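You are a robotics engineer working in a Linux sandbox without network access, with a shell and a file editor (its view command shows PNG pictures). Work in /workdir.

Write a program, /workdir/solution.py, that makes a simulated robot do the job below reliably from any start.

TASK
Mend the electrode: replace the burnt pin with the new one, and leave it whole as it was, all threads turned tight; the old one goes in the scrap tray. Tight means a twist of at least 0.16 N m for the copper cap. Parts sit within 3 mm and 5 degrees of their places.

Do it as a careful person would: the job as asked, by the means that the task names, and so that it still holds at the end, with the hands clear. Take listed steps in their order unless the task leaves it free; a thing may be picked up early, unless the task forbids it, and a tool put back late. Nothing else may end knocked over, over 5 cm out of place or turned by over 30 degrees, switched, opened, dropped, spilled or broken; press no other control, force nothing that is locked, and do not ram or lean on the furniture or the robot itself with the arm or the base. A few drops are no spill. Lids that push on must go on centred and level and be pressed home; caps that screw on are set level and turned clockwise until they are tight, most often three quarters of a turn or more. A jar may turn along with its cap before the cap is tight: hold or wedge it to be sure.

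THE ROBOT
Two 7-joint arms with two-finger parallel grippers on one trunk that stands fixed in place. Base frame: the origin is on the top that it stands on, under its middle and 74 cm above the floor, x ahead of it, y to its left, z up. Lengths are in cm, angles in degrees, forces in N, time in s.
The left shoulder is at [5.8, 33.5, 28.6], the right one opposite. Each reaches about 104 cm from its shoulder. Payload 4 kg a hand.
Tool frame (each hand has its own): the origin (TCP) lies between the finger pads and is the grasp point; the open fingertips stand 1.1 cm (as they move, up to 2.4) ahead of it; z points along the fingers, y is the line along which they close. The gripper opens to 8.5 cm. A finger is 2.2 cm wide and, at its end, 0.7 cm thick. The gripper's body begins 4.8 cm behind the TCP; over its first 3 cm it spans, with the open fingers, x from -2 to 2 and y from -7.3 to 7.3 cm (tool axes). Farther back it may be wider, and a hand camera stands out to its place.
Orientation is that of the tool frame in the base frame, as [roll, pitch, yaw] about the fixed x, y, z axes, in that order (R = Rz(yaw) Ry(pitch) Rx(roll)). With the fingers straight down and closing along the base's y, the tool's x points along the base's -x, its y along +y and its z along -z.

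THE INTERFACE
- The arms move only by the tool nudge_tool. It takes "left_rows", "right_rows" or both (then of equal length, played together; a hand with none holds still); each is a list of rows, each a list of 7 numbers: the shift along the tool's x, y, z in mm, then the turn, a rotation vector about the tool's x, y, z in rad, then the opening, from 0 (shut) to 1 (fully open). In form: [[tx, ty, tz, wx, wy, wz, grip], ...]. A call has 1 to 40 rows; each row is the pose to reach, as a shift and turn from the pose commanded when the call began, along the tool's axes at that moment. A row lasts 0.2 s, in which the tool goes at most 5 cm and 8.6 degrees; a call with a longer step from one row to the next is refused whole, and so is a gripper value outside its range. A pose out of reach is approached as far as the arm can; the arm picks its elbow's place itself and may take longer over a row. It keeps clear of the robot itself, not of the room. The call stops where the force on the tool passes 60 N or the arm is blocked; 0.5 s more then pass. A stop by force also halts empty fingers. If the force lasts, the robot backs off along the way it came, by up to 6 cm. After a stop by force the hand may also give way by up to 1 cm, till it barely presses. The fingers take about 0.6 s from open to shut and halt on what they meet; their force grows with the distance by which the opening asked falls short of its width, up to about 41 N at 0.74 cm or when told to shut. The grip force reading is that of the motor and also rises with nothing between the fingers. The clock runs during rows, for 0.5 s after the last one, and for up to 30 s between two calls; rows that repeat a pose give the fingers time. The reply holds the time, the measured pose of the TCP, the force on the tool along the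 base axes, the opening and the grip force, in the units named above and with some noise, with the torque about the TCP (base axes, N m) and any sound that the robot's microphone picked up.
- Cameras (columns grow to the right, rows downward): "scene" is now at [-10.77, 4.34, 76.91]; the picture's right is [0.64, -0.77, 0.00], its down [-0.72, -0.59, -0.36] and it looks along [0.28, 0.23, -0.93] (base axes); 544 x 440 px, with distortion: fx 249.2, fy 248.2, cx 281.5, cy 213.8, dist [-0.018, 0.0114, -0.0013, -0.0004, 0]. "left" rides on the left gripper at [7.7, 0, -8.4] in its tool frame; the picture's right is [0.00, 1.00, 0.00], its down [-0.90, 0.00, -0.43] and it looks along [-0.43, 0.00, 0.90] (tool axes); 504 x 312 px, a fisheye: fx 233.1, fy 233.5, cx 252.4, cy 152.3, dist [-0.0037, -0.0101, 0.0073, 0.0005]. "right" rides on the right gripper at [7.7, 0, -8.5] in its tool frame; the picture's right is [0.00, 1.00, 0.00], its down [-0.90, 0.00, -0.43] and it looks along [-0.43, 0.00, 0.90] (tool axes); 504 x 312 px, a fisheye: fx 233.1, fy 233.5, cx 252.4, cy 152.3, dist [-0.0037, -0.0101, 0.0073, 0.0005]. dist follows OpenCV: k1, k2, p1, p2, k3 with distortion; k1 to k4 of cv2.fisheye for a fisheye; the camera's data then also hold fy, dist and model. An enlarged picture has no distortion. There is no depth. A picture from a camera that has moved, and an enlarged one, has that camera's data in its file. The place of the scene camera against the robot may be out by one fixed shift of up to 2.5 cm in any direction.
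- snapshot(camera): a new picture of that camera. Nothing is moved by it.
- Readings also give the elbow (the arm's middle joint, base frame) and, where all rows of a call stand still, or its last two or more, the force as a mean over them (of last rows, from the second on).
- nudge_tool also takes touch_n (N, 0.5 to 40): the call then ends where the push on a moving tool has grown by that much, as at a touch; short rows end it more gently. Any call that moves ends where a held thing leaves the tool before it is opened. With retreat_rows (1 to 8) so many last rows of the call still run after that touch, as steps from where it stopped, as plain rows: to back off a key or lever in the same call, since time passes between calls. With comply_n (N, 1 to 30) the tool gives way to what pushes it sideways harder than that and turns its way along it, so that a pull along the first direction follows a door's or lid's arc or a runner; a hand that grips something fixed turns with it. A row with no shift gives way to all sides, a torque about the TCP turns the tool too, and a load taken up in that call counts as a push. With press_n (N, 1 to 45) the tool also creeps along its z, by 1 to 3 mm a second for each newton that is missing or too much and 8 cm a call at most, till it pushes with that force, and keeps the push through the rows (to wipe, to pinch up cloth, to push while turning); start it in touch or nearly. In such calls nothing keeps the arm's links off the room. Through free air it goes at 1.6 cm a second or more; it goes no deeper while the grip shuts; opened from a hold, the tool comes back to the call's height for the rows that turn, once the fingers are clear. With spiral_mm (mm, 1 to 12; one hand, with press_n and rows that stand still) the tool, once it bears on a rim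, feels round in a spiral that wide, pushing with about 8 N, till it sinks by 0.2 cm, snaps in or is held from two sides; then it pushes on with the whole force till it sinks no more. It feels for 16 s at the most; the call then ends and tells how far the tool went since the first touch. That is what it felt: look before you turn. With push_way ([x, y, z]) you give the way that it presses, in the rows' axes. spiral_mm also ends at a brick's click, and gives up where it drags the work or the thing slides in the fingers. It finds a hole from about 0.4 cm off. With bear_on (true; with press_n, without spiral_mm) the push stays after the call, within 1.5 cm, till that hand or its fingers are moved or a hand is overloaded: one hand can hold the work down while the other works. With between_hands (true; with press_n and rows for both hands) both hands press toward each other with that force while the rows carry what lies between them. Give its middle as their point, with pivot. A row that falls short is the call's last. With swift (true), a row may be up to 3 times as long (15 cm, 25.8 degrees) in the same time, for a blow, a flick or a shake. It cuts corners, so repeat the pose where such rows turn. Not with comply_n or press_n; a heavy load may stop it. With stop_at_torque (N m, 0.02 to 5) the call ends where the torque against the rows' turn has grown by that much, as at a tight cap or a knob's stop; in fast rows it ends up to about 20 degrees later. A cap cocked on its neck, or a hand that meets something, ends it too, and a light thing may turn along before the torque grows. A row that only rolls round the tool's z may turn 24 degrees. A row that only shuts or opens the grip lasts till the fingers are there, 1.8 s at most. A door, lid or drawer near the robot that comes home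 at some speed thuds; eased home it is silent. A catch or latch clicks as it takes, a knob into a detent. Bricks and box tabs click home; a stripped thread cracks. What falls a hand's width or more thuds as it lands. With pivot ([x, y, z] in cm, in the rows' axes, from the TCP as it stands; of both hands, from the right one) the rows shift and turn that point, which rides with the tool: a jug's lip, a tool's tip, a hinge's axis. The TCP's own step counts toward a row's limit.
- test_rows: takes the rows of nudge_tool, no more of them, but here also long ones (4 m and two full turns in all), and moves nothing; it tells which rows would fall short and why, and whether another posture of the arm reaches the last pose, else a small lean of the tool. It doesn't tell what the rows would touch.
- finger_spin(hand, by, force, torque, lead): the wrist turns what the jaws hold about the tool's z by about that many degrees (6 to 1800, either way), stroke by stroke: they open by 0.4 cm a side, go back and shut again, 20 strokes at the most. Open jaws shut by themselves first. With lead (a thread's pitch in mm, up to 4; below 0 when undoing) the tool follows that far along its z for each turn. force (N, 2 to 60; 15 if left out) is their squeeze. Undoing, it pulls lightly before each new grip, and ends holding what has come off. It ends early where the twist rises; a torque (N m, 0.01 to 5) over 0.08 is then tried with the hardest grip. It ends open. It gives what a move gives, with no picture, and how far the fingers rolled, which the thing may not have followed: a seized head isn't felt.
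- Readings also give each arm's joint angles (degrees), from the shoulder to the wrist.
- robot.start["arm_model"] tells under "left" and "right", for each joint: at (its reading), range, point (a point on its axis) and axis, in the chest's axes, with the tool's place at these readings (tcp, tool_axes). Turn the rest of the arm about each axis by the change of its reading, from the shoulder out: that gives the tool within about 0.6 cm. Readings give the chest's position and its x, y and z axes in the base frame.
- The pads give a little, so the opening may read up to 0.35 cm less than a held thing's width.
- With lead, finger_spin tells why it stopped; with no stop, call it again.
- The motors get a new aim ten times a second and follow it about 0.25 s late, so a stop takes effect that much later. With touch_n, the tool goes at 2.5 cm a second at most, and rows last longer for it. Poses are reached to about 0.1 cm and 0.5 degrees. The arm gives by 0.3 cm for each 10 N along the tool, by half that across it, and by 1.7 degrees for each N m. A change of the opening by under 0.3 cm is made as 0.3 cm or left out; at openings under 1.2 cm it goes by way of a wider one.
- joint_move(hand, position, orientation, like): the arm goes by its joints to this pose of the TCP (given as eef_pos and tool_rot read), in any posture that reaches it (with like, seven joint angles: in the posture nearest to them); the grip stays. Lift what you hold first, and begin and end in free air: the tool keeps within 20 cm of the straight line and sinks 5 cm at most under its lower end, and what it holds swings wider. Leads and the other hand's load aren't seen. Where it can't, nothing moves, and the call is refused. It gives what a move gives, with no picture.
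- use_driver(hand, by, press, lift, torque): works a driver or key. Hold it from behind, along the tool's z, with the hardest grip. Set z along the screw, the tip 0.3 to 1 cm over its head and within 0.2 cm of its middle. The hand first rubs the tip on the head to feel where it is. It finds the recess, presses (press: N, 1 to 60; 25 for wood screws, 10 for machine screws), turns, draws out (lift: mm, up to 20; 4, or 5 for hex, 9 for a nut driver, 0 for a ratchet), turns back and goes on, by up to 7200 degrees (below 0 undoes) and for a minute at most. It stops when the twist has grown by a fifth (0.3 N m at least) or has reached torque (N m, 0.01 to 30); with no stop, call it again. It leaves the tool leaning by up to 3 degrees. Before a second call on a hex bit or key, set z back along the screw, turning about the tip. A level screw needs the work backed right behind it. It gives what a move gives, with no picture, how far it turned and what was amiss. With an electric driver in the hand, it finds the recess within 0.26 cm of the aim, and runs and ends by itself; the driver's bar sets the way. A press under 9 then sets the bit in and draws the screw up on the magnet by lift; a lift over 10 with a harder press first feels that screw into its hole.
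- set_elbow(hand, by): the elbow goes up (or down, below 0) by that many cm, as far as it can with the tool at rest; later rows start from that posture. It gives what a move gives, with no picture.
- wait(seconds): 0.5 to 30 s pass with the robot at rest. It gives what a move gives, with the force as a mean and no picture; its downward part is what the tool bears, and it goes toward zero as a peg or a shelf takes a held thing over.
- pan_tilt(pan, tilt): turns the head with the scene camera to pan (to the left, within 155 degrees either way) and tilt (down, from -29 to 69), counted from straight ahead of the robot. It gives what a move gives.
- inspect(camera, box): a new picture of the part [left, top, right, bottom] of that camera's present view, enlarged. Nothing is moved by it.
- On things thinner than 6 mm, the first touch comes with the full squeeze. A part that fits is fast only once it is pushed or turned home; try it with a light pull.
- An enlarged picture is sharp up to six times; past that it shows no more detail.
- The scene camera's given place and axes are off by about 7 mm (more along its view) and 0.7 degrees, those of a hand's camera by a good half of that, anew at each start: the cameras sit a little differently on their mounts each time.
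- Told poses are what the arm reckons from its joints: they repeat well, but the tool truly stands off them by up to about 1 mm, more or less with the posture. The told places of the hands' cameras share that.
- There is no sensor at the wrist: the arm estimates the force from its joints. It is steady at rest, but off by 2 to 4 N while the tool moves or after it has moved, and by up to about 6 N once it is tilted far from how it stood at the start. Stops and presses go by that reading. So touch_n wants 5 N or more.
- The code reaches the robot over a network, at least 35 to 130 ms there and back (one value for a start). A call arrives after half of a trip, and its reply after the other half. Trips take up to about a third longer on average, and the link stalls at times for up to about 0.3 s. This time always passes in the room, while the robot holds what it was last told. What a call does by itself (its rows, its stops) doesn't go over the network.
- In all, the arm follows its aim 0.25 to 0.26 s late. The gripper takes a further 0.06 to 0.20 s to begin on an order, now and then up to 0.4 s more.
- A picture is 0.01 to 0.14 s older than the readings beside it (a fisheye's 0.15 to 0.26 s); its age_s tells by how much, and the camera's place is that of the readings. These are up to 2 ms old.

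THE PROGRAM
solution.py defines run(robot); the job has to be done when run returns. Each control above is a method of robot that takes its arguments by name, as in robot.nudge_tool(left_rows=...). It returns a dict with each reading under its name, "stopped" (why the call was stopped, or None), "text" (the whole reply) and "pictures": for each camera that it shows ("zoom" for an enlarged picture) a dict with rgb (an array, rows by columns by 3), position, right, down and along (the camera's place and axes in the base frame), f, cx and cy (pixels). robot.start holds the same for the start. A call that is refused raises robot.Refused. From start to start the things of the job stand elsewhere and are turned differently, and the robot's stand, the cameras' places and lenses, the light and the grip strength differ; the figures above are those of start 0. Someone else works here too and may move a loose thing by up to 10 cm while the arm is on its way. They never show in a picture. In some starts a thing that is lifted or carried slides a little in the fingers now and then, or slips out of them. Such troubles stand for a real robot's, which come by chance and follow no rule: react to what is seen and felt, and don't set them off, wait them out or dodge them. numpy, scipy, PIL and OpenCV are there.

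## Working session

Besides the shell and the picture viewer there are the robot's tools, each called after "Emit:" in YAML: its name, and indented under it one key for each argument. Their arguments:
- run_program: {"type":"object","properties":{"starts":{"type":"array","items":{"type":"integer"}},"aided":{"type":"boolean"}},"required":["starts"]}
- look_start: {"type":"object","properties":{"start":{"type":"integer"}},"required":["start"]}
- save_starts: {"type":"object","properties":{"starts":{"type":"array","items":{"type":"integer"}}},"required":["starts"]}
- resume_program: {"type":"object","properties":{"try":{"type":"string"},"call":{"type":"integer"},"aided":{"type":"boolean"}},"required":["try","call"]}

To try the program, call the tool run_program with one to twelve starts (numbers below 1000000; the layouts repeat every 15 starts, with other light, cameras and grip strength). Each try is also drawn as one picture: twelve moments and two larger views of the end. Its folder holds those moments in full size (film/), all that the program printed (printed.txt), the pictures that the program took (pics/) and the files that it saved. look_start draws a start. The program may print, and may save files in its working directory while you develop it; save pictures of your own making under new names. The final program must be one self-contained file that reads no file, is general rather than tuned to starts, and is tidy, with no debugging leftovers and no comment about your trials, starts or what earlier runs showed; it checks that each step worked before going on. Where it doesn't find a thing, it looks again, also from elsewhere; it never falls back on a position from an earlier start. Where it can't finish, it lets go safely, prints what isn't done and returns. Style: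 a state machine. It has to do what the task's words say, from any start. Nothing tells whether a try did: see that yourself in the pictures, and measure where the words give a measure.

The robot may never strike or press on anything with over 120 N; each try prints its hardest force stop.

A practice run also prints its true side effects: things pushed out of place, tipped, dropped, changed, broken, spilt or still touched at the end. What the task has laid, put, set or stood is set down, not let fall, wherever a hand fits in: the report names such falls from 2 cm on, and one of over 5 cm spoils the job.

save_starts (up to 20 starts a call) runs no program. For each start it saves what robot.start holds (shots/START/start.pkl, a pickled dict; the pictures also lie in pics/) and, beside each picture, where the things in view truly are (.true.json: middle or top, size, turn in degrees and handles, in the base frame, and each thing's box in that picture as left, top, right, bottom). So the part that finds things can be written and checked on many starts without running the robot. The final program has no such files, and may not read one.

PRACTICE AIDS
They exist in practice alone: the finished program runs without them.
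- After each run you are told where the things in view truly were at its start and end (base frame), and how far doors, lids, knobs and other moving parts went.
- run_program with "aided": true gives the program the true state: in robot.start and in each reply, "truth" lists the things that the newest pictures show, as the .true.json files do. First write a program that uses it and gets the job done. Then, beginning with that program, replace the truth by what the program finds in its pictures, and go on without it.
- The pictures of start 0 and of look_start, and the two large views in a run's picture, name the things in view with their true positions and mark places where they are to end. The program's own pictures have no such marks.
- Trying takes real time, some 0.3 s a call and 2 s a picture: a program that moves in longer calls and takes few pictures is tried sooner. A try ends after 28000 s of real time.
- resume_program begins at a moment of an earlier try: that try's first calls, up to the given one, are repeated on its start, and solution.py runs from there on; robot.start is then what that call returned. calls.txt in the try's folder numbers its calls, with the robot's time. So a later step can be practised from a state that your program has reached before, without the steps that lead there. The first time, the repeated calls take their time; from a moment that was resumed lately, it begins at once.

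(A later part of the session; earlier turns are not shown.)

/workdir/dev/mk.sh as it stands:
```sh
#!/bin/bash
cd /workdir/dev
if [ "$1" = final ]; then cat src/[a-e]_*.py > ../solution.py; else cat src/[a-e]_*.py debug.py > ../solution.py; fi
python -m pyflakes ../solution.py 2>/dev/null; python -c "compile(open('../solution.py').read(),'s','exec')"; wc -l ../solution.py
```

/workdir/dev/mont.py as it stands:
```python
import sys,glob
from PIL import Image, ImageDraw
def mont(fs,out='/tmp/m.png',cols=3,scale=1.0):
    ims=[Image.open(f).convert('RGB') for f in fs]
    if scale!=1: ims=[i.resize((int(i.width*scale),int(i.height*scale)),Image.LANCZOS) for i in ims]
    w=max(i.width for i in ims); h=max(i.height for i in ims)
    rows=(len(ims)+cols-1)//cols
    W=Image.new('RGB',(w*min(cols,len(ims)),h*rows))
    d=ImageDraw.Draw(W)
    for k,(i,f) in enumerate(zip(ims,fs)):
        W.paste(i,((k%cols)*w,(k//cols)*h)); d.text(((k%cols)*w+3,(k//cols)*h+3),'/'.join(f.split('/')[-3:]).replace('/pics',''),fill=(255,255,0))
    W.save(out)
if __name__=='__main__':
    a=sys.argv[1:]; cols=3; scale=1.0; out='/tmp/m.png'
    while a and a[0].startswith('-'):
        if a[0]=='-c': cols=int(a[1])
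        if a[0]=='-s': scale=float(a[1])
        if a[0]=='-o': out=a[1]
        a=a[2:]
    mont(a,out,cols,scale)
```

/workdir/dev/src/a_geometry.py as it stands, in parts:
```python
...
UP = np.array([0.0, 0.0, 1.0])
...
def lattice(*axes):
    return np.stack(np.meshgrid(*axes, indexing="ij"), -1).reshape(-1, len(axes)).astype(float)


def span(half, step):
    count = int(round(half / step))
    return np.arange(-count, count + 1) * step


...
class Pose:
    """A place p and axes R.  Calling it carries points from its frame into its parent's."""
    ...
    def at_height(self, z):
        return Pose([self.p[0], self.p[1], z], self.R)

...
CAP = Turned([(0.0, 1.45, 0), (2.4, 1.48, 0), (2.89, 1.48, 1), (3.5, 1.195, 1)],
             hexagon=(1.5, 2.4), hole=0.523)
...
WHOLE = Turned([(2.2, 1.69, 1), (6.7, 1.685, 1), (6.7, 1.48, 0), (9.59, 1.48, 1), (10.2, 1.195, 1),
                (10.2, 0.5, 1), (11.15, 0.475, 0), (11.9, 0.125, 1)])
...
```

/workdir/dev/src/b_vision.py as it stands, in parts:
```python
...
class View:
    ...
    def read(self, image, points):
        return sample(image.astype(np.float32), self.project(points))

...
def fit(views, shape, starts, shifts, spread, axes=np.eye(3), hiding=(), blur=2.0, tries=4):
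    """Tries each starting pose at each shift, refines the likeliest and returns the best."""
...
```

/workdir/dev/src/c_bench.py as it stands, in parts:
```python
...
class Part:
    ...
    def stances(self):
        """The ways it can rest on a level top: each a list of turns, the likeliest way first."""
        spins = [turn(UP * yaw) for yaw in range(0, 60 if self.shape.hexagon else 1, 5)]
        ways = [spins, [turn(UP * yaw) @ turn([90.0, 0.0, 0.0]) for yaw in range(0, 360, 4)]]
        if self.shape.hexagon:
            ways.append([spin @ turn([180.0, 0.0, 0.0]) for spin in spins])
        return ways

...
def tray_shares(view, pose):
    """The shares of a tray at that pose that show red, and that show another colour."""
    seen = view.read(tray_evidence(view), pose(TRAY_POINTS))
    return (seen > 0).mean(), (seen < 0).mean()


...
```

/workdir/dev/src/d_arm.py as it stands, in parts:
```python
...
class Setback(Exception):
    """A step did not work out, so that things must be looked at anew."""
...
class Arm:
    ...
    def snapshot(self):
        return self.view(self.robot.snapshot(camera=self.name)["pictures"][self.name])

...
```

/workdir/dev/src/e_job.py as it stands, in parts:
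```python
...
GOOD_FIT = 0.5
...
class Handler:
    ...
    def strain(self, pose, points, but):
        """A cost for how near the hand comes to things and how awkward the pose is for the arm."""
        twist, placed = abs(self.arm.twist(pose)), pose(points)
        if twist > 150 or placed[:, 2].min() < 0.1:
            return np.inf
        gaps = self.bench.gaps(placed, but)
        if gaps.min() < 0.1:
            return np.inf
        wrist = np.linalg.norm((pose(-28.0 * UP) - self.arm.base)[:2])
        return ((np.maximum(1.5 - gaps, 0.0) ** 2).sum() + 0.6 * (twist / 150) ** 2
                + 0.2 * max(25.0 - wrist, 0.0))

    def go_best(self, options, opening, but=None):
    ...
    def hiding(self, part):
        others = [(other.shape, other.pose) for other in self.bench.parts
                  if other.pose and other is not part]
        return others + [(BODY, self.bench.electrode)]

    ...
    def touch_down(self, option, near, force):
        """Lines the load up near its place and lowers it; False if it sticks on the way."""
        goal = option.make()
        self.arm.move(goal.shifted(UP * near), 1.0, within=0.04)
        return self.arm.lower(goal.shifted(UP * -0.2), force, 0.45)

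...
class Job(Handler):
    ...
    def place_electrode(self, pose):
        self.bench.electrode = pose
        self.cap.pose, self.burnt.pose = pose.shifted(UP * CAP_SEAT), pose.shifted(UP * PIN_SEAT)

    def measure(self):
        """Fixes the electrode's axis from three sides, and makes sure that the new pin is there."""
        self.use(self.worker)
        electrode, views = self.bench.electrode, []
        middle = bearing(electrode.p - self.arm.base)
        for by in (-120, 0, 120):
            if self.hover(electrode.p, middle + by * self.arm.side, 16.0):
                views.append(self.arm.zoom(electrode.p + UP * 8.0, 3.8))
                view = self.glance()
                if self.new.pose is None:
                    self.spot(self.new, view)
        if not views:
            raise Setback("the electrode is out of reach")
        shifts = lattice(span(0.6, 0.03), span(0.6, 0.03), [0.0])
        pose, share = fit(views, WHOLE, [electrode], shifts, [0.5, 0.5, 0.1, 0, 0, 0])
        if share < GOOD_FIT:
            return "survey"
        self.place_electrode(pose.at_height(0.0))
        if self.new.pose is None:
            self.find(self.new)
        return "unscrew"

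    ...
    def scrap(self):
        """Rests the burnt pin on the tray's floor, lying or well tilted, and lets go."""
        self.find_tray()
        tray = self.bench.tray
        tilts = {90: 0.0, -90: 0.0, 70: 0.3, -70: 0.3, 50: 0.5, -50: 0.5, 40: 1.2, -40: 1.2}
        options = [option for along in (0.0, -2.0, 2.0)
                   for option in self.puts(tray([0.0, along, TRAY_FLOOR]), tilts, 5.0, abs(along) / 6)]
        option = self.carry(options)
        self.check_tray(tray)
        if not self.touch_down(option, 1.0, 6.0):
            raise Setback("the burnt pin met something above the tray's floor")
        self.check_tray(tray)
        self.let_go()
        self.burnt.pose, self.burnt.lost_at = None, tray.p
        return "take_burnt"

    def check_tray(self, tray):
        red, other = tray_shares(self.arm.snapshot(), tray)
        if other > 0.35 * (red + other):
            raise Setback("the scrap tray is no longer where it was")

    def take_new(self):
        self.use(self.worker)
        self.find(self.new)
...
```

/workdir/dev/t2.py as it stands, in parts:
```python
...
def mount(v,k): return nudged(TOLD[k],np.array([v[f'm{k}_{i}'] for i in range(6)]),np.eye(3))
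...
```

```bash
cd /workdir/runs/017_start1; head -150 log.txt | cut -c1-190
```

```text
STATE survey
  1 t9 joint l[30.02 61.98 33.97] az39.9 ln0.0 F[-2 -1 2] Tz0.30 w8.51 gf0 
  2 t20 joint r[26.05 -0.02 27.99] az0.1 ln0.2 F[2 1 -1] Tz0.02 w8.51 gf0 
  3 t21 nudge r[26.06 -0.02 27.99] az0.1 ln0.2 F[2 1 -1] Tz0.01 w8.51 gf0 
  4 inspect
  5 inspect
FIT 1 calibrate OPEN_PADS q0.99 [-0.05 0.02 0.08] tilt 0.2 yaw -0  0.6s
  test every row is in reach
  7 t24 nudge r[20.95 8.02 25.97] az0.0 ln-0.3 F[2 0 1] Tz0.02 w8.51 gf0 
  8 snapshot
  9 inspect
FIT 2 spot_electrode WHOLE q0.68 [14.53 7.95 0.00] tilt 0.0 yaw 0  0.5s
STATE measure
  test every row is in reach
  11 t27 nudge r[14.47 7.97 16.00] az-41.9 ln-0.2 F[2 1 0] Tz0.01 w8.51 gf0 
  12 inspect
  13 snapshot
  14 inspect
FIT 3 identify PIN q0.87 [18.56 1.28 -0.00] tilt 0.0 yaw 0  ERR [0.06 -0.02 -0.00] tilt 0 pin 0.2s
   colour new pin True light 0.92
  test every row is in reach
  16 t32 nudge r[14.50 7.96 16.05] az78.0 ln-0.0 F[1 2 0] Tz-0.03 w8.51 gf0 
  17 inspect
  18 snapshot
  test every row is in reach
  20 t36 nudge r[14.42 8.00 16.01] az-162.2 ln0.1 F[-1 -1 0] Tz-0.08 w8.51 gf0 
  21 inspect
  22 snapshot
FIT 4 measure WHOLE q0.49 [14.60 7.95 -0.03] tilt 0.0 yaw 0  0.7s
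STATE survey
  test right hand would fall short: row 6, 7, 8 (row 6: joint 6, 7 at its end (1 is at the shoulder); short by 0.4 cm and 51.0 degrees; another posture of the arm reaches the la
  test every row is in reach
  25 t40 nudge r[14.44 7.96 26.06] az-162.2 ln0.1 F[1 3 -1] Tz-0.09 w8.51 gf0 
  26 t44 nudge r[20.97 8.00 25.98] az59.7 ln0.0 F[4 0 1] Tz0.07 w8.51 gf0 
  27 snapshot
  28 inspect
FIT 5 spot_electrode WHOLE q0.71 [14.58 7.97 0.00] tilt 0.0 yaw 0  0.5s
STATE measure
  test every row is in reach
  30 t49 nudge r[14.53 7.99 16.02] az-41.9 ln-0.1 F[2 2 1] Tz0.13 w8.51 gf0 
  31 inspect
  32 snapshot
  test every row is in reach
  34 t53 nudge r[14.52 8.01 16.01] az77.8 ln0.0 F[2 1 1] Tz0.02 w8.51 gf0 
  35 inspect
  36 snapshot
  test every row is in reach
  38 t58 nudge r[14.52 7.94 16.02] az-161.9 ln0.2 F[1 2 -1] Tz-0.12 w8.51 gf0 
  39 inspect
  40 snapshot
FIT 6 measure WHOLE q0.51 [14.63 7.99 0.04] tilt 0.0 yaw 0  0.7s
STATE unscrew
  test every row is in reach
  42 t60 nudge r[14.48 7.95 18.04] az-161.9 ln0.2 F[1 1 -1] Tz-0.07 w8.51 gf0 
  43 t61 nudge r[14.58 7.99 18.06] az-161.9 ln0.2 F[1 1 -0] Tz-0.03 w8.51 gf0 
  44 snapshot
  45 inspect
FIT 7 see_on_electrode CAP q0.90 [14.61 7.92 6.72] tilt 0.1 yaw -0  ERR [0.11 -0.08 -0.03] tilt 0 copper cap 0.8s
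  46 t64 nudge r[14.58 7.99 18.06] az-161.9 ln0.2 F[1 1 -0] Tz-0.03 w4.51 gf0 
  test right hand would fall short: row 6, 7, 8, 9 (row 6: joint 6, 7 at its end (1 is at the shoulder); short by 0.2 cm and 35.0 degrees; another posture of the arm reaches the
  test every row is in reach
  49 t69 nudge r[14.57 8.02 16.03] az59.7 ln-0.3 F[1 2 -1] Tz0.02 w4.51 gf0 
  50 t70 nudge r[14.58 7.96 12.75] az59.7 ln-0.3 F[-0 0 2] Tz0.12 w4.51 gf0 
  51 t72 nudge r[14.57 8.03 12.77] az59.7 ln-0.1 F[-1 1 2] Tz0.03 w4.51 gf0 
  52 t75 nudge r[14.59 8.05 9.56] az59.7 ln-0.2 F[1 2 0] Tz0.06 w4.51 gf0 touch_n 
  53 t76 nudge r[14.60 8.05 9.59] az59.7 ln-0.1 F[1 1 0] Tz0.06 w4.51 gf0 
  54 t78 nudge r[14.67 7.95 9.60] az60.2 ln0.2 F[1 0 1] Tz-0.02 w4.51 gf0 
  55 t79 nudge r[14.65 7.96 9.52] az59.7 ln0.2 F[0 3 -1] Tz0.07 w4.51 gf0 
  56 t80 nudge r[14.64 8.04 9.49] az59.7 ln0.2 F[2 2 -0] Tz0.09 w3.01 gf34 
  57 t83 nudge r[14.60 7.89 9.51] az-179.9 ln-0.2 F[-1 -3 -0] Tz-0.11 w3.01 gf34 
  58 t84 nudge r[14.60 7.89 9.51] az-179.9 ln-0.2 F[-1 -1 -10] Tz-0.08 w3.01 gf35 
  59 t85 nudge r[14.60 7.89 9.51] az-179.9 ln-0.3 F[1 -2 -1] Tz-0.07 w3.01 gf33 
  60 t86 nudge r[14.60 7.96 9.53] az179.6 ln-0.3 F[2 1 -1] Tz-0.02 w4.56 gf0 
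  61 t88 nudge r[14.63 7.99 9.54] az59.2 ln0.1 F[2 1 1] Tz-0.04 w4.56 gf0 
  62 t90 nudge r[14.60 8.00 9.55] az59.6 ln0.1 F[2 -1 0] Tz0.00 w3.01 gf34 
  63 t92 nudge r[14.63 7.93 9.54] az179.8 ln-0.3 F[0 -3 1] Tz-0.05 w3.01 gf34 
  64 t93 nudge r[14.63 7.93 9.54] az179.6 ln-0.3 F[2 -1 -9] Tz-0.02 w3.01 gf34 
  65 t94 nudge r[14.63 7.93 9.54] az179.6 ln-0.3 F[2 -3 -3] Tz-0.04 w3.01 gf33 
  66 t96 nudge r[14.63 7.93 9.54] az179.6 ln-0.3 F[2 -0 1] Tz0.04 w4.56 gf0 
  67 t98 nudge r[14.65 7.99 9.64] az59.5 ln-0.1 F[2 2 -0] Tz0.06 w4.56 gf0 
  68 t99 nudge r[14.63 8.02 9.62] az59.7 ln0.0 F[1 2 -1] Tz0.06 w3.01 gf34 
  69 t101 nudge r[14.63 7.90 9.63] az179.9 ln-0.3 F[-1 -3 -0] Tz0.10 w3.01 gf34 
  70 t102 nudge r[14.63 7.90 9.63] az179.7 ln-0.3 F[1 -2 -11] Tz0.13 w3.01 gf33 
  71 t103 nudge r[14.63 7.90 9.63] az179.7 ln-0.3 F[1 -4 -1] Tz0.12 w3.01 gf34 
  72 t106 nudge r[14.63 7.90 9.63] az179.7 ln-0.3 F[1 2 1] Tz0.09 w4.56 gf0 
  73 t107 nudge r[14.55 8.05 9.66] az59.4 ln0.2 F[2 2 -2] Tz0.02 w4.56 gf0 
  74 t109 nudge r[14.59 8.00 9.67] az59.8 ln0.3 F[0 -1 0] Tz-0.03 w3.01 gf34 
  75 t111 nudge r[14.66 7.89 9.66] az179.8 ln-0.2 F[-0 -4 -0] Tz-0.02 w3.01 gf34 
  76 t112 nudge r[14.66 7.89 9.66] az179.8 ln-0.2 F[1 -2 -11] Tz0.05 w3.01 gf34 
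  77 t113 nudge r[14.66 7.89 9.66] az179.7 ln-0.2 F[1 -4 -4] Tz0.03 w3.01 gf34 
  78 t115 nudge r[14.66 7.89 9.66] az179.7 ln-0.2 F[3 1 0] Tz-0.03 w4.56 gf0 
  79 t117 nudge r[14.56 7.94 9.69] az59.6 ln0.2 F[0 1 1] Tz0.09 w4.56 gf0 
  80 t119 nudge r[14.64 8.03 9.71] az59.7 ln0.3 F[0 2 2] Tz0.05 w3.01 gf34 
  81 t121 nudge r[14.61 7.90 9.72] az179.8 ln-0.2 F[0 -1 1] Tz-0.04 w3.01 gf34 
  82 t122 nudge r[14.61 7.90 9.72] az179.7 ln-0.2 F[2 -1 -10] Tz0.01 w3.01 gf33 
  83 t123 nudge r[14.61 7.90 9.72] az179.7 ln-0.2 F[2 -3 -1] Tz-0.01 w3.01 gf34 
  84 t125 nudge r[14.61 7.90 9.71] az179.7 ln-0.2 F[1 1 -2] Tz0.01 w4.56 gf0 
  85 t127 nudge r[14.62 7.99 9.79] az59.6 ln-0.1 F[1 1 -0] Tz0.00 w4.56 gf0 
  86 t128 nudge r[14.60 8.01 9.79] az59.6 ln-0.1 F[1 2 1] Tz-0.01 w3.01 gf34 
  87 t130 nudge r[14.64 7.92 9.78] az179.8 ln-0.3 F[0 -1 0] Tz-0.04 w3.01 gf34 
  88 t132 nudge r[14.65 7.92 9.78] az179.8 ln-0.2 F[2 -0 -12] Tz0.00 w3.01 gf34 
  89 t132 nudge r[14.65 7.92 9.78] az179.8 ln-0.2 F[2 -3 -3] Tz0.00 w3.01 gf34 
  90 t135 nudge r[14.64 7.91 9.77] az179.8 ln-0.3 F[1 1 -1] Tz-0.01 w4.56 gf0 
  91 t136 nudge r[14.63 7.97 9.80] az59.5 ln0.2 F[2 -0 -1] Tz0.06 w4.56 gf0 
  92 t138 nudge r[14.59 8.01 9.82] az59.7 ln0.2 F[1 -0 0] Tz-0.02 w3.01 gf34 
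  93 t140 nudge r[14.66 7.89 9.81] az179.8 ln-0.2 F[-2 -4 0] Tz0.01 w3.01 gf35 
  94 t141 nudge r[14.66 7.89 9.81] az179.8 ln-0.2 F[-2 -2 -8] Tz0.03 w3.01 gf34 
  95 t142 nudge r[14.66 7.89 9.81] az179.8 ln-0.2 F[-2 -3 -2] Tz0.03 w3.01 gf34 
  96 t144 nudge r[14.67 7.89 9.81] az179.7 ln-0.2 F[2 -0 0] Tz-0.11 w4.56 gf0 
  97 t146 nudge r[14.55 7.94 9.84] az59.5 ln0.1 F[1 0 1] Tz0.09 w4.56 gf0 
  98 t147 nudge r[14.60 8.03 9.86] az59.5 ln0.1 F[0 0 2] Tz0.04 w3.01 gf34 
  99 t149 nudge r[14.64 7.89 9.83] az-180.0 ln-0.2 F[-0 -4 -2] Tz-0.17 w3.01 gf33 
  100 t150 nudge r[14.64 7.89 9.84] az-180.0 ln-0.1 F[-1 -0 -11] Tz-0.16 w3.01 gf34 
  101 t151 nudge r[14.64 7.89 9.83] az-180.0 ln-0.1 F[-1 -3 -2] Tz-0.17 w3.01 gf34 
  102 t153 nudge r[14.65 7.89 9.84] az179.9 ln-0.1 F[1 2 0] Tz0.01 w4.56 gf0 
  103 t155 nudge r[14.57 7.99 9.91] az59.4 ln0.1 F[2 0 -0] Tz-0.07 w4.56 gf0 
  104 t157 nudge r[14.57 7.96 9.88] az59.5 ln-0.1 F[-1 0 1] Tz-0.05 w3.01 gf34 
  105 t158 nudge r[14.73 7.93 9.90] az-179.9 ln-0.2 F[-1 -3 0] Tz-0.06 w3.01 gf33 
  106 t160 nudge r[14.73 7.97 10.29] az-180.0 ln-0.4 F[2 -1 -2] Tz-0.20 w3.01 gf33 
  107 t162 nudge r[14.62 7.97 16.24] az179.7 ln-0.3 F[1 2 -1] Tz-0.17 w3.01 gf34 
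  108 inspect
FIT 8 see_grasp CAP q0.87 [14.56 7.98 13.49] tilt 0.1 yaw 180 grasp [0.07 -0.00 2.77] slant -0.3 ERR [0.16 -0.11 -0.06] tilt 0 copper cap 0.2s
STATE stow_cap
  test every row is in reach
  110 t165 nudge r[23.03 12.00 14.70] az159.9 ln-0.6 F[1 1 -1] Tz0.04 w3.01 gf33 
  111 t167 nudge r[23.05 11.95 7.23] az159.9 ln-0.3 F[1 2 -2] Tz0.01 w3.01 gf34 
  112 inspect
FIT 9 see_grasp CAP q0.84 [22.99 12.00 4.44] tilt 0.0 yaw 160 grasp [0.06 -0.01 2.78] slant -0.3 ERR [0.19 -0.10 -0.11] tilt 0 copper cap 0.2s
  113 t169 nudge r[23.07 11.97 3.52] az159.9 ln-0.4 F[2 2 -1] Tz0.13 w3.01 gf34 
  114 t170 nudge r[23.06 11.96 3.57] az159.9 ln-0.3 F[2 2 -1] Tz0.19 w3.01 gf34 
  115 t172 nudge r[23.00 12.00 2.74] az159.9 ln-0.4 F[1 0 2] Tz-0.02 w3.01 gf33 touch_n 
  116 t173 nudge r[23.01 12.00 2.61] az159.9 ln-0.4 F[1 2 2] Tz0.24 w4.56 gf0 
  117 t175 nudge r[23.02 11.95 7.61] az159.9 ln-0.3 F[2 2 -1] Tz0.02 w4.56 gf0 
STATE take_burnt
  test every row is in reach
  119 t178 nudge r[22.98 12.04 17.97] az160.0 ln-0.3 F[1 1 -1] Tz-0.09 w4.56 gf0 
  120 t180 nudge r[14.61 8.00 18.05] az159.9 ln-0.1 F[2 1 -2] Tz-0.10 w4.56 gf0 
  121 snapshot
  122 inspect
FIT 10 see_on_electrode PIN q0.71 [14.58 7.87 6.54] tilt 0.8 yaw 0  ERR [0.05 -0.11 0.24] tilt 0 burnt pin 0.2s
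   colour burnt pin True light 0.10
  123 t181 nudge r[14.62 8.01 18.03] az159.9 ln0.0 F[2 2 -2] Tz-0.10 w2.64 gf0 
  test every row is in reach
  125 t184 nudge r[14.50 7.91 17.01] az99.9 ln-0.3 F[2 0 1] Tz0.05 w2.64 gf0 
  126 t186 nudge r[14.51 7.93 16.02] az99.9 ln-0.3 F[2 2 -0] Tz0.10 w2.64 gf0 
  127 t191 nudge r[14.51 7.93 11.69] az99.9 ln-0.4 F[1 1 -0] Tz0.21 w2.64 gf0 touch_n 
  128 t192 nudge r[14.53 7.94 11.73] az99.9 ln-0.3 F[1 1 0] Tz0.21 w2.64 gf0 
  129 t193 nudge r[14.55 7.95 11.72] az99.9 ln-0.3 F[2 2 0] Tz0.17 w0.96 gf34 
  130 t195 nudge r[14.47 7.91 14.76] az99.9 ln-0.3 F[1 1 -0] Tz-0.09 w0.96 gf33 
  131 inspect
```

```bash
cd /workdir/runs/017_start1; sed -n 151,185p log.txt | cut -c1-190; python /workdir/dev/mont.py -c 4 -s 0.8 fit_002.jpg fit_004.jpg fit_007.jpg fit_008.jpg fit_010.jpg fit_011.jpg fit_012.jpg fit_003.jpg; ls pics | head -40 | tr '\n' ' '
```

```text
FIT 11 see_grasp PIN q0.53 [14.54 7.90 9.31] tilt 0.9 yaw 100 grasp [-0.06 0.03 5.45] slant 0.4 ERR [0.15 -0.06 0.01] tilt 1 burnt pin 0.1s
STATE scrap
  test every row is in reach
  133 t197 nudge r[14.50 7.95 18.00] az99.9 ln-0.3 F[1 2 -2] Tz-0.24 w0.96 gf34 
  134 t199 nudge r[15.52 -7.78 18.07] az99.9 ln-0.3 F[2 2 -1] Tz0.02 w0.96 gf34 
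  135 snapshot
  test every row is in reach
  137 t204 nudge r[15.99 -6.71 9.46] az60.0 ln-49.9 F[0 0 -1] Tz0.10 w0.96 gf34 
  138 inspect
FIT 12 see_grasp PIN q0.54 [13.92 -10.42 5.98] tilt 50.3 yaw 60 grasp [-0.13 0.02 5.53] slant 0.4 ERR [0.11 -0.16 0.07] tilt 49 burnt pin 0.1s
  139 snapshot
  140 t206 nudge r[15.98 -6.62 5.45] az60.1 ln-49.8 F[2 2 0] Tz0.10 w0.96 gf34 
  141 t207 nudge r[16.13 -6.70 5.48] az60.0 ln-49.8 F[1 1 0] Tz0.08 w0.96 gf33 
  142 t208 nudge r[16.07 -6.60 5.36] az60.1 ln-49.8 F[2 2 -2] Tz-0.04 w0.96 gf34 
  143 t210 nudge r[16.11 -6.57 4.40] az60.0 ln-49.8 F[0 2 2] Tz0.12 w0.96 gf34 touch_n 
  144 snapshot
PRINT scrap: the scrap tray is no longer where it was
STATE recover
STATE scrap
  test every row is in reach
  146 t213 nudge r[16.11 -6.65 18.05] az60.0 ln-49.5 F[-0 1 -1] Tz0.06 w0.96 gf34 
  147 t215 nudge r[15.34 -8.00 18.01] az59.8 ln0.2 F[1 2 -0] Tz0.00 w0.96 gf34 
  148 snapshot
  test every row is in reach
  150 t218 nudge r[16.27 -6.69 9.41] az60.1 ln-49.7 F[-0 1 1] Tz0.10 w0.96 gf34 
  151 inspect
FIT 13 see_grasp PIN q0.53 [14.22 -10.35 5.95] tilt 50.2 yaw 60 grasp [-0.11 0.01 5.50] slant 0.4 ERR [0.12 -0.10 0.04] tilt 49 burnt pin 0.1s
  152 snapshot
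  153 t221 nudge r[16.30 -6.74 5.45] az60.0 ln-49.0 F[0 2 -1] Tz0.14 w0.96 gf34 
  154 t222 nudge r[16.22 -6.74 5.36] az60.0 ln-49.7 F[2 1 0] Tz0.00 w0.96 gf34 
  155 t223 nudge r[16.24 -6.73 5.46] az60.0 ln-49.7 F[2 2 -1] Tz0.03 w0.96 gf33 
  156 t225 nudge r[16.32 -6.71 4.36] az60.0 ln-50.1 F[1 1 4] Tz0.06 w0.96 gf34 touch_n 
  157 snapshot
PRINT scrap: the scrap tray is no longer where it was
STATE recover
000_left.json 000_left.png 000_right.json 000_right.png 000_scene.json 000_scene.png 006_zoom.json 006_zoom.png 007_zoom.json 007_zoom.png 010_right.json 010_right.png 011_zoom.json 011_zoom.png 015_zoom.json 015_zoom.png 016_right.json 016_right.png 017_zoom.json 017_zoom.png 020_zoom.json 020_zoom.png 022_right.json 022_right.png 025_zoom.json 025_zoom.png 026_right.json 026_right.png 033_right.json 033_right.png 034_zoom.json 034_zoom.png 037_zoom.json 037_zoom.png 038_right.json 038_right.png 042_zoom.json 042_zoom.png 043_right.json 043_right.png 
```

View /tmp/m.png

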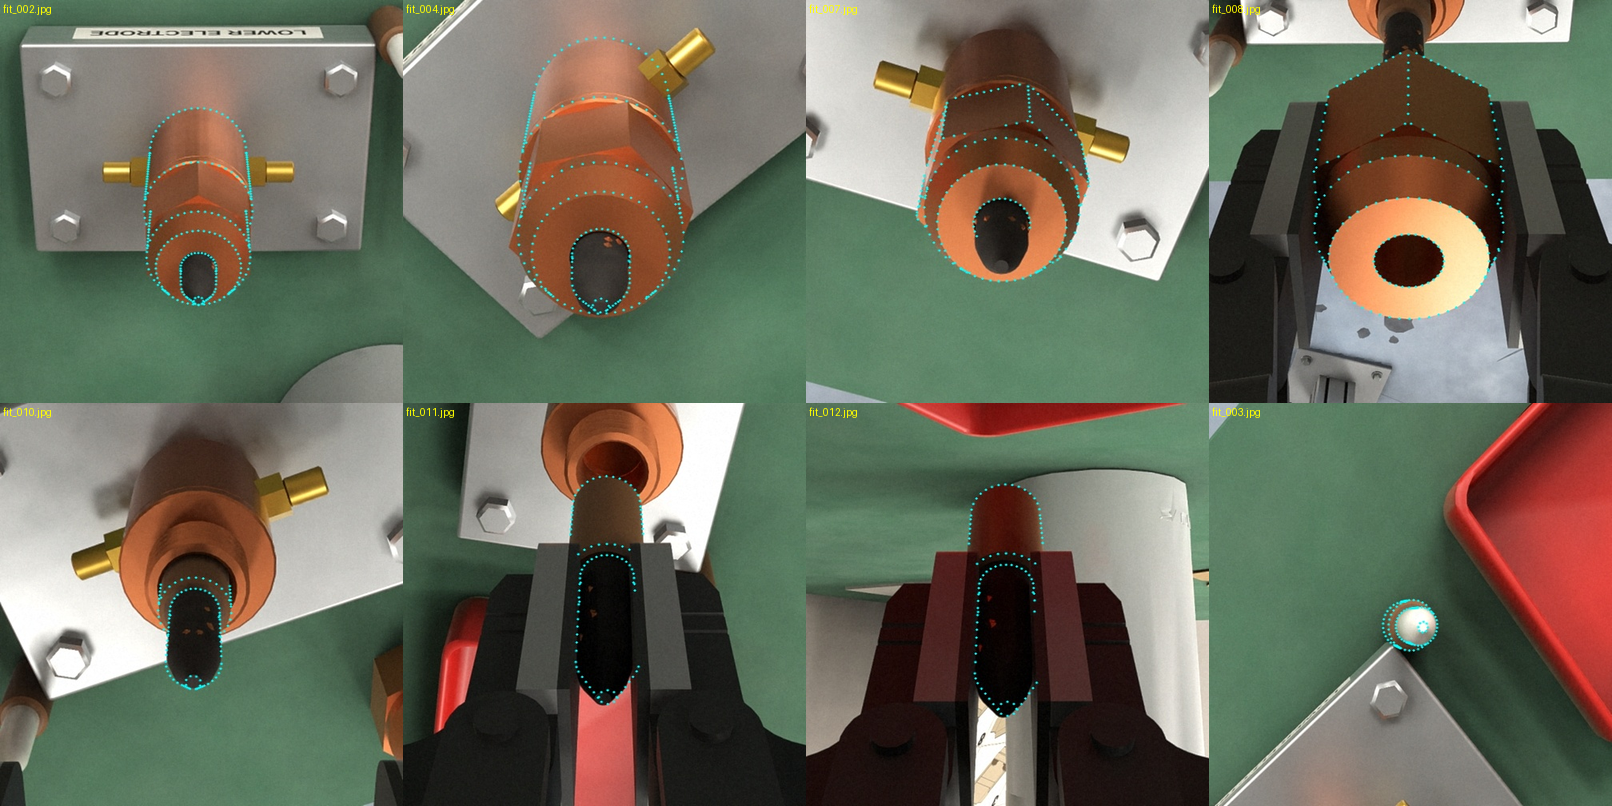

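```bash
cd /workdir/runs/017_start1; ls pics | grep right.png | tr '\n' ' '; python /workdir/dev/mont.py -c 3 -s 1 $(ls pics/*right.png | sed -n 10,15p)
```

```text
000_right.png 010_right.png 016_right.png 022_right.png 026_right.png 033_right.png 038_right.png 043_right.png 047_right.png 052_right.png 146_right.png 161_right.png 166_right.png 171_right.png 176_right.png 180_right.png 185_right.png 190_right.png 194_right.png 200_right.png 204_right.png 208_right.png 214_right.png 218_right.png 222_right.png 228_right.png 232_right.png 236_right.png 242_right.png 246_right.png 250_right.png 255_right.png 259_right.png 263_right.png 268_right.png 
```

View /tmp/m.png

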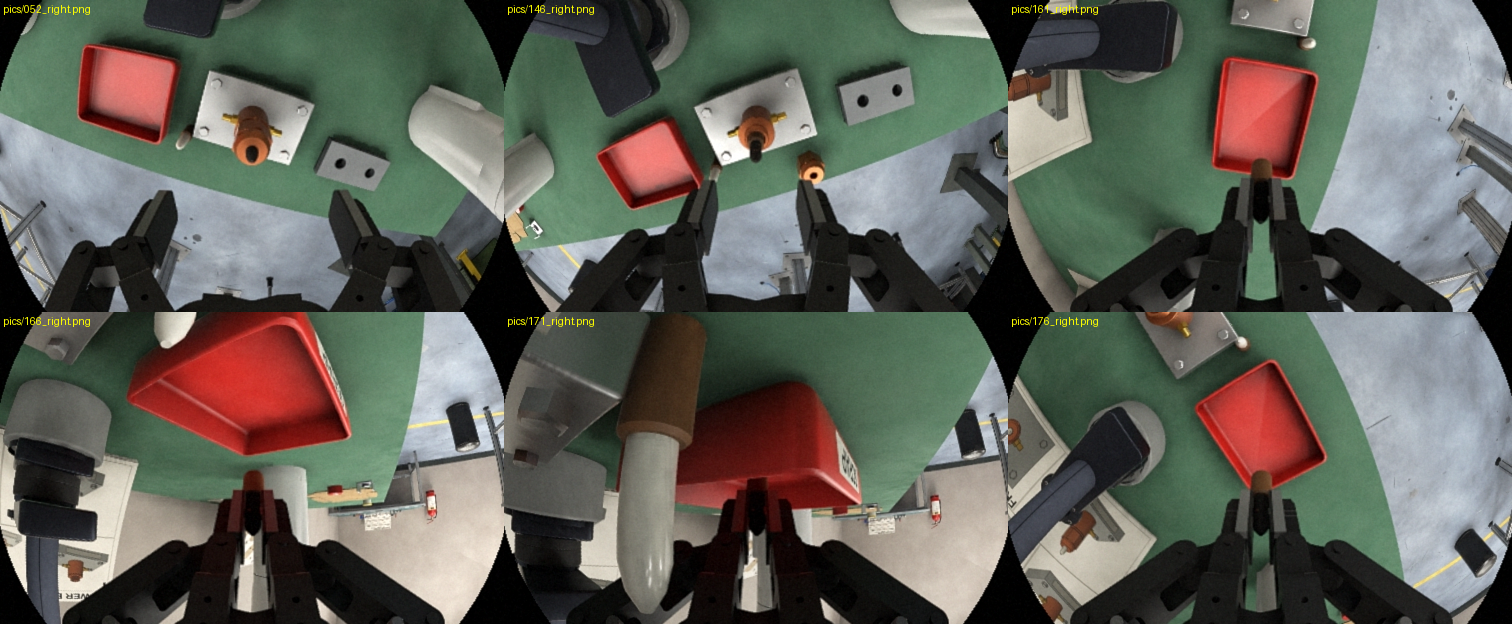

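```bash
cd /workdir/dev; cat > ed.py <<'EOF'
def sub(p,a,b,n=1):
    p='/workdir/dev/src/'+p; s=open(p).read()
    assert s.count(a)>=1,(p,a)
    assert n!=1 or s.count(a)==1,('many',p,a)
    open(p,'w').write(s.replace(a,b))
EOF
python - <<'EOF'
from ed import sub
E='e_job.py'
sub(E,'''        shifts = lattice(span(0.6, 0.03), span(0.6, 0.03), [0.0])
        pose, share = fit(views, WHOLE, [electrode], shifts, [0.5, 0.5, 0.1, 0, 0, 0])
        if share < GOOD_FIT:
            return "survey"
        self.place_electrode(pose.at_height(0.0))
''','''        starts = [Pose(self.cap.pose.p, R) for R in self.cap.stances()[0]]
        shifts = lattice(span(0.6, 0.04), span(0.6, 0.04), [0.0])
        pose, share = fit(views, CAP, starts, shifts, [0.5, 0.5, 0.1, 0, 0, 3], hiding=self.hiding(self.cap))
        if share < GOOD_FIT:
            return "survey"
        self.place_electrode(Pose(pose.p * [1, 1, 0], electrode.R))
''')
sub(E,'''        self.check_tray(tray)
        if not self.touch_down(option, 1.0, 6.0):
            raise Setback("the burnt pin met something above the tray's floor")
        self.check_tray(tray)
''','''        red, other = tray_shares(self.arm.snapshot(), tray)
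        if other > 0.35 * (red + other):
            raise Setback("the scrap tray is no longer where it was")
        if not self.touch_down(option, 1.0, 6.0):
            raise Setback("the burnt pin met something above the tray's floor")
''')
sub(E,'''    def check_tray(self, tray):
        red, other = tray_shares(self.arm.snapshot(), tray)
        if other > 0.35 * (red + other):
            raise Setback("the scrap tray is no longer where it was")

''','')
sub(E,'''        wrist = np.linalg.norm((pose(-28.0 * UP) - self.arm.base)[:2])
        return ((np.maximum(1.5 - gaps, 0.0) ** 2).sum() + 0.6 * (twist / 150) ** 2
                + 0.2 * max(25.0 - wrist, 0.0))
''','''        wrist = np.linalg.norm((pose(-28.0 * UP) - self.arm.base)[:2])
        return ((np.maximum(1.5 - gaps, 0.0) ** 2).sum() + 0.6 * (twist / 150) ** 2
                + 0.2 * max(25.0 - wrist, 0.0) + 0.5 * max(10.0 - pose(self.arm.mount.p)[2], 0.0))
''')
EOF
./mk.sh; cat > lg.sh <<'EOF'
#!/bin/bash
# brief log: states, fits, prints, stops
grep -E "^(STATE|FIT|PRINT|REFUSED|Trace|[A-Za-z]*Error)|>>|colour|File " /workdir/runs/$1/log.txt | cut -c1-${2:-170}
EOF
```

```text
1535 ../solution.py
```

Emit:
run_program:
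  starts: [1,2,4]
  aided: true

```text
start 1: the program ran to its end; ended at 457 s after 314 calls; force stops 0; side effects: none; picture: runs/018_start1/film.png
truly, at the start (base frame, cm): pin middle [18.5, 1.3, 2.8], turned -58.0 degrees; copper cap middle [14.5, 8.0, 8.5], turned 90.0 degrees; burnt pin middle [14.5, 8.0, 9.1], turned 90.0 degrees; scrap top [15.5, -8.0, 0.4], turned 90.0 degrees; scrap tray middle [15.5, -8.0, 1.4], turned 90.0 degrees; pin stand middle [16.5, 23.0, 0.8], turned 90.0 degrees
truly, at the end (base frame, cm): pin middle [14.5, 8.0, 9.1], turned -58.0 degrees; copper cap middle [14.5, 8.0, 8.5], turned 130.0 degrees; burnt pin middle [15.5, -7.8, 1.1], turned 91.0 degrees; scrap top [15.5, -8.0, 0.4], turned 90.0 degrees; scrap tray middle [15.5, -8.0, 1.4], turned 90.0 degrees; pin stand middle [16.5, 23.0, 0.8], turned 90.0 degrees; electrode leaflet middle [-21.8, 4.2, 13.3], turned 99.0 degrees
Done: the new pin is in, the cap is tight and the burnt pin lies in the scrap tray.

start 2: the program ran to its end; ended at 194 s after 149 calls; force stops 0; side effects: none; picture: runs/018_start2/film.png
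truly, at the start (base frame, cm): pin middle [19.6, 3.3, 2.8], turned -126.0 degrees; copper cap middle [14.5, 8.0, 8.5], turned 90.0 degrees; burnt pin middle [14.5, 8.0, 9.1], turned 90.0 degrees; scrap top [15.5, -8.0, 0.4], turned 90.0 degrees; scrap tray middle [15.5, -8.0, 1.4], turned 90.0 degrees; pin stand middle [16.5, 23.0, 0.8], turned 90.0 degrees
truly, at the end (base frame, cm): pin middle [19.6, 3.3, 2.8], turned -126.0 degrees; copper cap middle [14.5, 8.0, 8.5], turned 90.0 degrees; burnt pin middle [14.5, 8.0, 9.1], turned 90.0 degrees; scrap top [15.5, -8.0, 0.4], turned 90.0 degrees; pin stand middle [16.5, 23.0, 0.8], turned 90.0 degrees; scrap tray middle [15.5, -8.0, 1.4], turned 90.0 degrees; electrode leaflet middle [-22.1, 11.3, 13.3], turned 84.0 degrees
Not finished: the burnt pin is not in the scrap tray; the new pin is not in the electrode; the cap is not scre

start 4: the program ran to its end; ended at 206 s after 149 calls; force stops 0; side effects: none; picture: runs/018_start4/film.png
truly, at the start (base frame, cm): pin middle [22.0, 20.7, 2.8], turned -50.0 degrees; copper cap middle [14.5, 18.0, 8.5], turned 90.0 degrees; burnt pin middle [14.5, 18.0, 9.1], turned 90.0 degrees; scrap top [15.5, 2.0, 0.4], turned 90.0 degrees; scrap tray middle [15.5, 2.0, 1.4], turned 90.0 degrees; pin stand middle [16.5, 33.0, 0.8], turned 90.0 degrees
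truly, at the end (base frame, cm): pin middle [22.0, 20.7, 2.8], turned -50.0 degrees; copper cap middle [14.5, 18.0, 8.5], turned 90.0 degrees; burnt pin middle [14.5, 18.0, 9.1], turned 90.0 degrees; scrap top [15.5, 2.0, 0.4], turned 90.0 degrees; pin stand middle [16.5, 33.0, 0.8], turned 90.0 degrees; scrap tray middle [15.5, 2.0, 1.4], turned 90.0 degrees; electrode leaflet middle [-15.8, 26.8, 13.3], turned 85.0 degrees
Not finished: the burnt pin is not in the scrap tray; the new pin is not in the electrode; the cap is not scre
```

```bash
cd /workdir/dev; ./lg.sh 018_start1; ./lg.sh 018_start2 | head -14; cd ../runs; python ../dev/mont.py -c 4 -s 0.8 018_start2/fit_00[2-5].jpg 018_start4/fit_00[2-5].jpg
```

```text
STATE survey
FIT 1 calibrate OPEN_PADS q0.99 [-0.05 0.02 0.08] tilt 0.2 yaw -0  0.5s
FIT 2 spot_electrode WHOLE q0.68 [14.52 7.96 0.00] tilt 0.0 yaw 0  0.4s
STATE measure
FIT 3 identify PIN q0.88 [18.56 1.28 -0.00] tilt 0.0 yaw 0  ERR [0.06 -0.02 -0.00] tilt 0 pin 0.2s
   colour new pin True light 0.93
FIT 4 measure CAP q0.46 [14.62 8.02 6.71] tilt 0.0 yaw -1  ERR [0.12 0.02 -0.04] tilt 0 copper cap 1.8s
STATE survey
FIT 5 spot_electrode WHOLE q0.70 [14.57 7.93 0.00] tilt 0.0 yaw 0  0.4s
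STATE measure
FIT 6 measure CAP q0.72 [14.63 7.96 6.66] tilt 0.0 yaw -0  ERR [0.13 -0.04 -0.09] tilt 0 copper cap 1.8s
STATE unscrew
FIT 7 see_on_electrode CAP q0.89 [14.60 7.92 6.71] tilt 0.1 yaw -0  ERR [0.10 -0.08 -0.04] tilt 0 copper cap 0.8s
FIT 8 see_grasp CAP q0.88 [14.56 7.94 13.51] tilt 0.3 yaw 180 grasp [0.09 -0.00 2.82] slant -0.2 ERR [0.06 -0.06 -0.04] tilt 0 copper cap 0.2s
STATE stow_cap
FIT 9 see_grasp CAP q0.85 [22.99 12.03 4.44] tilt 0.1 yaw 160 grasp [0.09 -0.00 2.81] slant -0.2 ERR [0.19 -0.06 -0.01] tilt 0 copper cap 0.2s
  123 t184 nudge r[23.07 11.96 2.78] az160.0 ln-0.5 F[0 1 1] Tz-0.01 w3.01 gf34 touch_n >> stopped in row 5 (right hand): the force on the tool changed by as much as was 
STATE take_burnt
FIT 10 see_on_electrode PIN q0.68 [14.59 7.94 6.56] tilt 0.7 yaw 0  ERR [0.06 -0.05 0.26] tilt 0 burnt pin 0.2s
   colour burnt pin True light 0.09
FIT 11 see_grasp PIN q0.58 [14.63 7.96 9.48] tilt 0.6 yaw 100 grasp [-0.06 0.03 5.30] slant 0.3 ERR [0.13 -0.01 0.18] tilt 1 burnt pin 0.1s
STATE scrap
FIT 12 see_grasp PIN q0.56 [12.60 -7.94 5.89] tilt 50.0 yaw 180 grasp [-0.09 0.02 5.34] slant 0.3 ERR [0.14 -0.02 0.19] tilt 50 burnt pin 0.1s
  154 t228 nudge r[16.59 -7.96 4.39] az-179.9 ln50.7 F[-1 1 -1] Tz0.19 w0.96 gf34 touch_n >> stopped in row 6 (right hand): the force on the tool changed by as much as wa
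STATE take_burnt
STATE take_new
FIT 13 recheck PIN q0.72 [18.60 1.18 -0.00] tilt 0.0 yaw 0  ERR [0.10 -0.12 -0.00] tilt 0 pin 0.2s
FIT 14 recheck PIN q0.64 [18.67 1.24 -0.00] tilt 0.0 yaw 0  ERR [0.17 -0.06 -0.00] tilt 0 pin 0.2s
FIT 15 recheck PIN q0.53 [18.67 1.25 -0.00] tilt 0.0 yaw 0  ERR [0.17 -0.05 -0.00] tilt 0 pin 0.2s
FIT 16 see_grasp PIN q0.58 [18.71 1.26 3.83] tilt 0.2 yaw 100 grasp [-0.01 -0.01 5.02] slant 0.2 ERR [0.11 -0.03 0.23] tilt 1 pin 0.1s
STATE insert
FIT 17 see_grasp PIN q0.62 [14.71 7.98 9.98] tilt 0.3 yaw 100 grasp [-0.02 -0.02 5.06] slant 0.3 ERR [0.12 -0.01 0.18] tilt 1 pin 0.1s
  184 t267 nudge r[14.64 7.96 11.52] az100.0 ln0.3 F[2 2 1] Tz0.10 w0.96 gf34 touch_n >> stopped in row 12 (right hand): the force on the tool changed by as much as was a
STATE take_new
FIT 18 see_on_electrode PIN q0.80 [14.62 7.93 6.33] tilt 0.8 yaw 0  ERR [0.12 -0.03 0.03] tilt 0 pin 0.2s
   colour new pin True light 0.56
STATE take_cap
FIT 19 recheck CAP q0.94 [23.00 12.02 0.00] tilt 0.0 yaw 160  ERR [0.10 -0.08 -0.05] tilt 0 copper cap 0.3s
FIT 20 recheck CAP q0.88 [23.01 12.04 0.00] tilt 0.0 yaw 160  ERR [0.11 -0.06 -0.05] tilt 0 copper cap 0.3s
FIT 21 recheck CAP q0.84 [22.97 12.03 0.00] tilt 0.0 yaw 160  ERR [0.07 -0.07 -0.05] tilt 0 copper cap 0.3s
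FIT 22 see_grasp CAP q0.83 [23.00 12.12 3.52] tilt 0.1 yaw 160 grasp [-0.03 0.00 2.89] slant 0.0 ERR [0.19 -0.08 -0.03] tilt 0 copper cap 0.2s
STATE put_cap
FIT 23 see_grasp CAP q0.86 [14.65 8.01 13.89] tilt 0.2 yaw 100 grasp [-0.03 0.00 2.90] slant 0.1 ERR [0.15 0.01 -0.06] tilt 0 copper cap 0.2s
STATE take_cap
FIT 24 see_on_electrode CAP q0.86 [14.64 7.97 7.18] tilt 0.2 yaw 40  ERR [0.14 -0.02 0.03] tilt 0 copper cap 0.7s
STATE tighten
  287 t425 nudge r[14.64 7.88 9.55] az96.3 ln-0.2 F[1 -0 -1] Tz0.16 w3.07 gf23 stop_at_torque >> stopped in row 2 (right hand): the torque grew by the amount asked
STATE take_cap
FIT 25 see_on_electrode CAP q0.90 [14.67 7.88 6.72] tilt 0.4 yaw 40  ERR [0.17 -0.11 -0.03] tilt 0 copper cap 0.7s
STATE tighten
  304 t446 nudge r[14.63 7.95 9.55] az99.7 ln0.2 F[-0 1 -0] Tz0.15 w3.01 gf17 stop_at_torque >> stopped in row 2 (right hand): the torque grew by the amount asked
STATE take_cap
FIT 26 see_on_electrode CAP q0.85 [14.69 7.89 6.72] tilt 0.4 yaw 40  ERR [0.19 -0.09 -0.03] tilt 0 copper cap 0.8s
STATE tighten
STATE take_burnt
STATE finish
PRINT Done: the new pin is in, the cap is tight and the burnt pin lies in the scrap tray.
STATE survey
FIT 1 calibrate OPEN_PADS q0.99 [0.09 0.35 -0.07] tilt 0.1 yaw 0  0.6s
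FIT 2 spot_electrode WHOLE q0.66 [14.65 8.11 0.00] tilt 0.0 yaw 0  0.5s
STATE measure
FIT 3 identify PIN q0.79 [19.65 3.45 -0.00] tilt 0.0 yaw 0  ERR [0.05 0.15 -0.00] tilt 0 pin 0.2s
   colour new pin True light 0.66
FIT 4 measure CAP q0.42 [14.54 8.09 6.63] tilt 0.0 yaw 0  ERR [0.04 0.09 -0.12] tilt 0 copper cap 1.8s
STATE survey
FIT 5 spot_electrode WHOLE q0.68 [14.55 8.14 0.00] tilt 0.0 yaw 0  0.5s
STATE measure
FIT 6 measure CAP q0.42 [14.51 7.97 6.70] tilt 0.0 yaw 0  ERR [0.01 -0.03 -0.05] tilt 0 copper cap 1.8s
STATE survey
FIT 7 spot_electrode WHOLE q0.67 [14.54 8.14 0.00] tilt 0.0 yaw 0  0.5s
STATE measure
```

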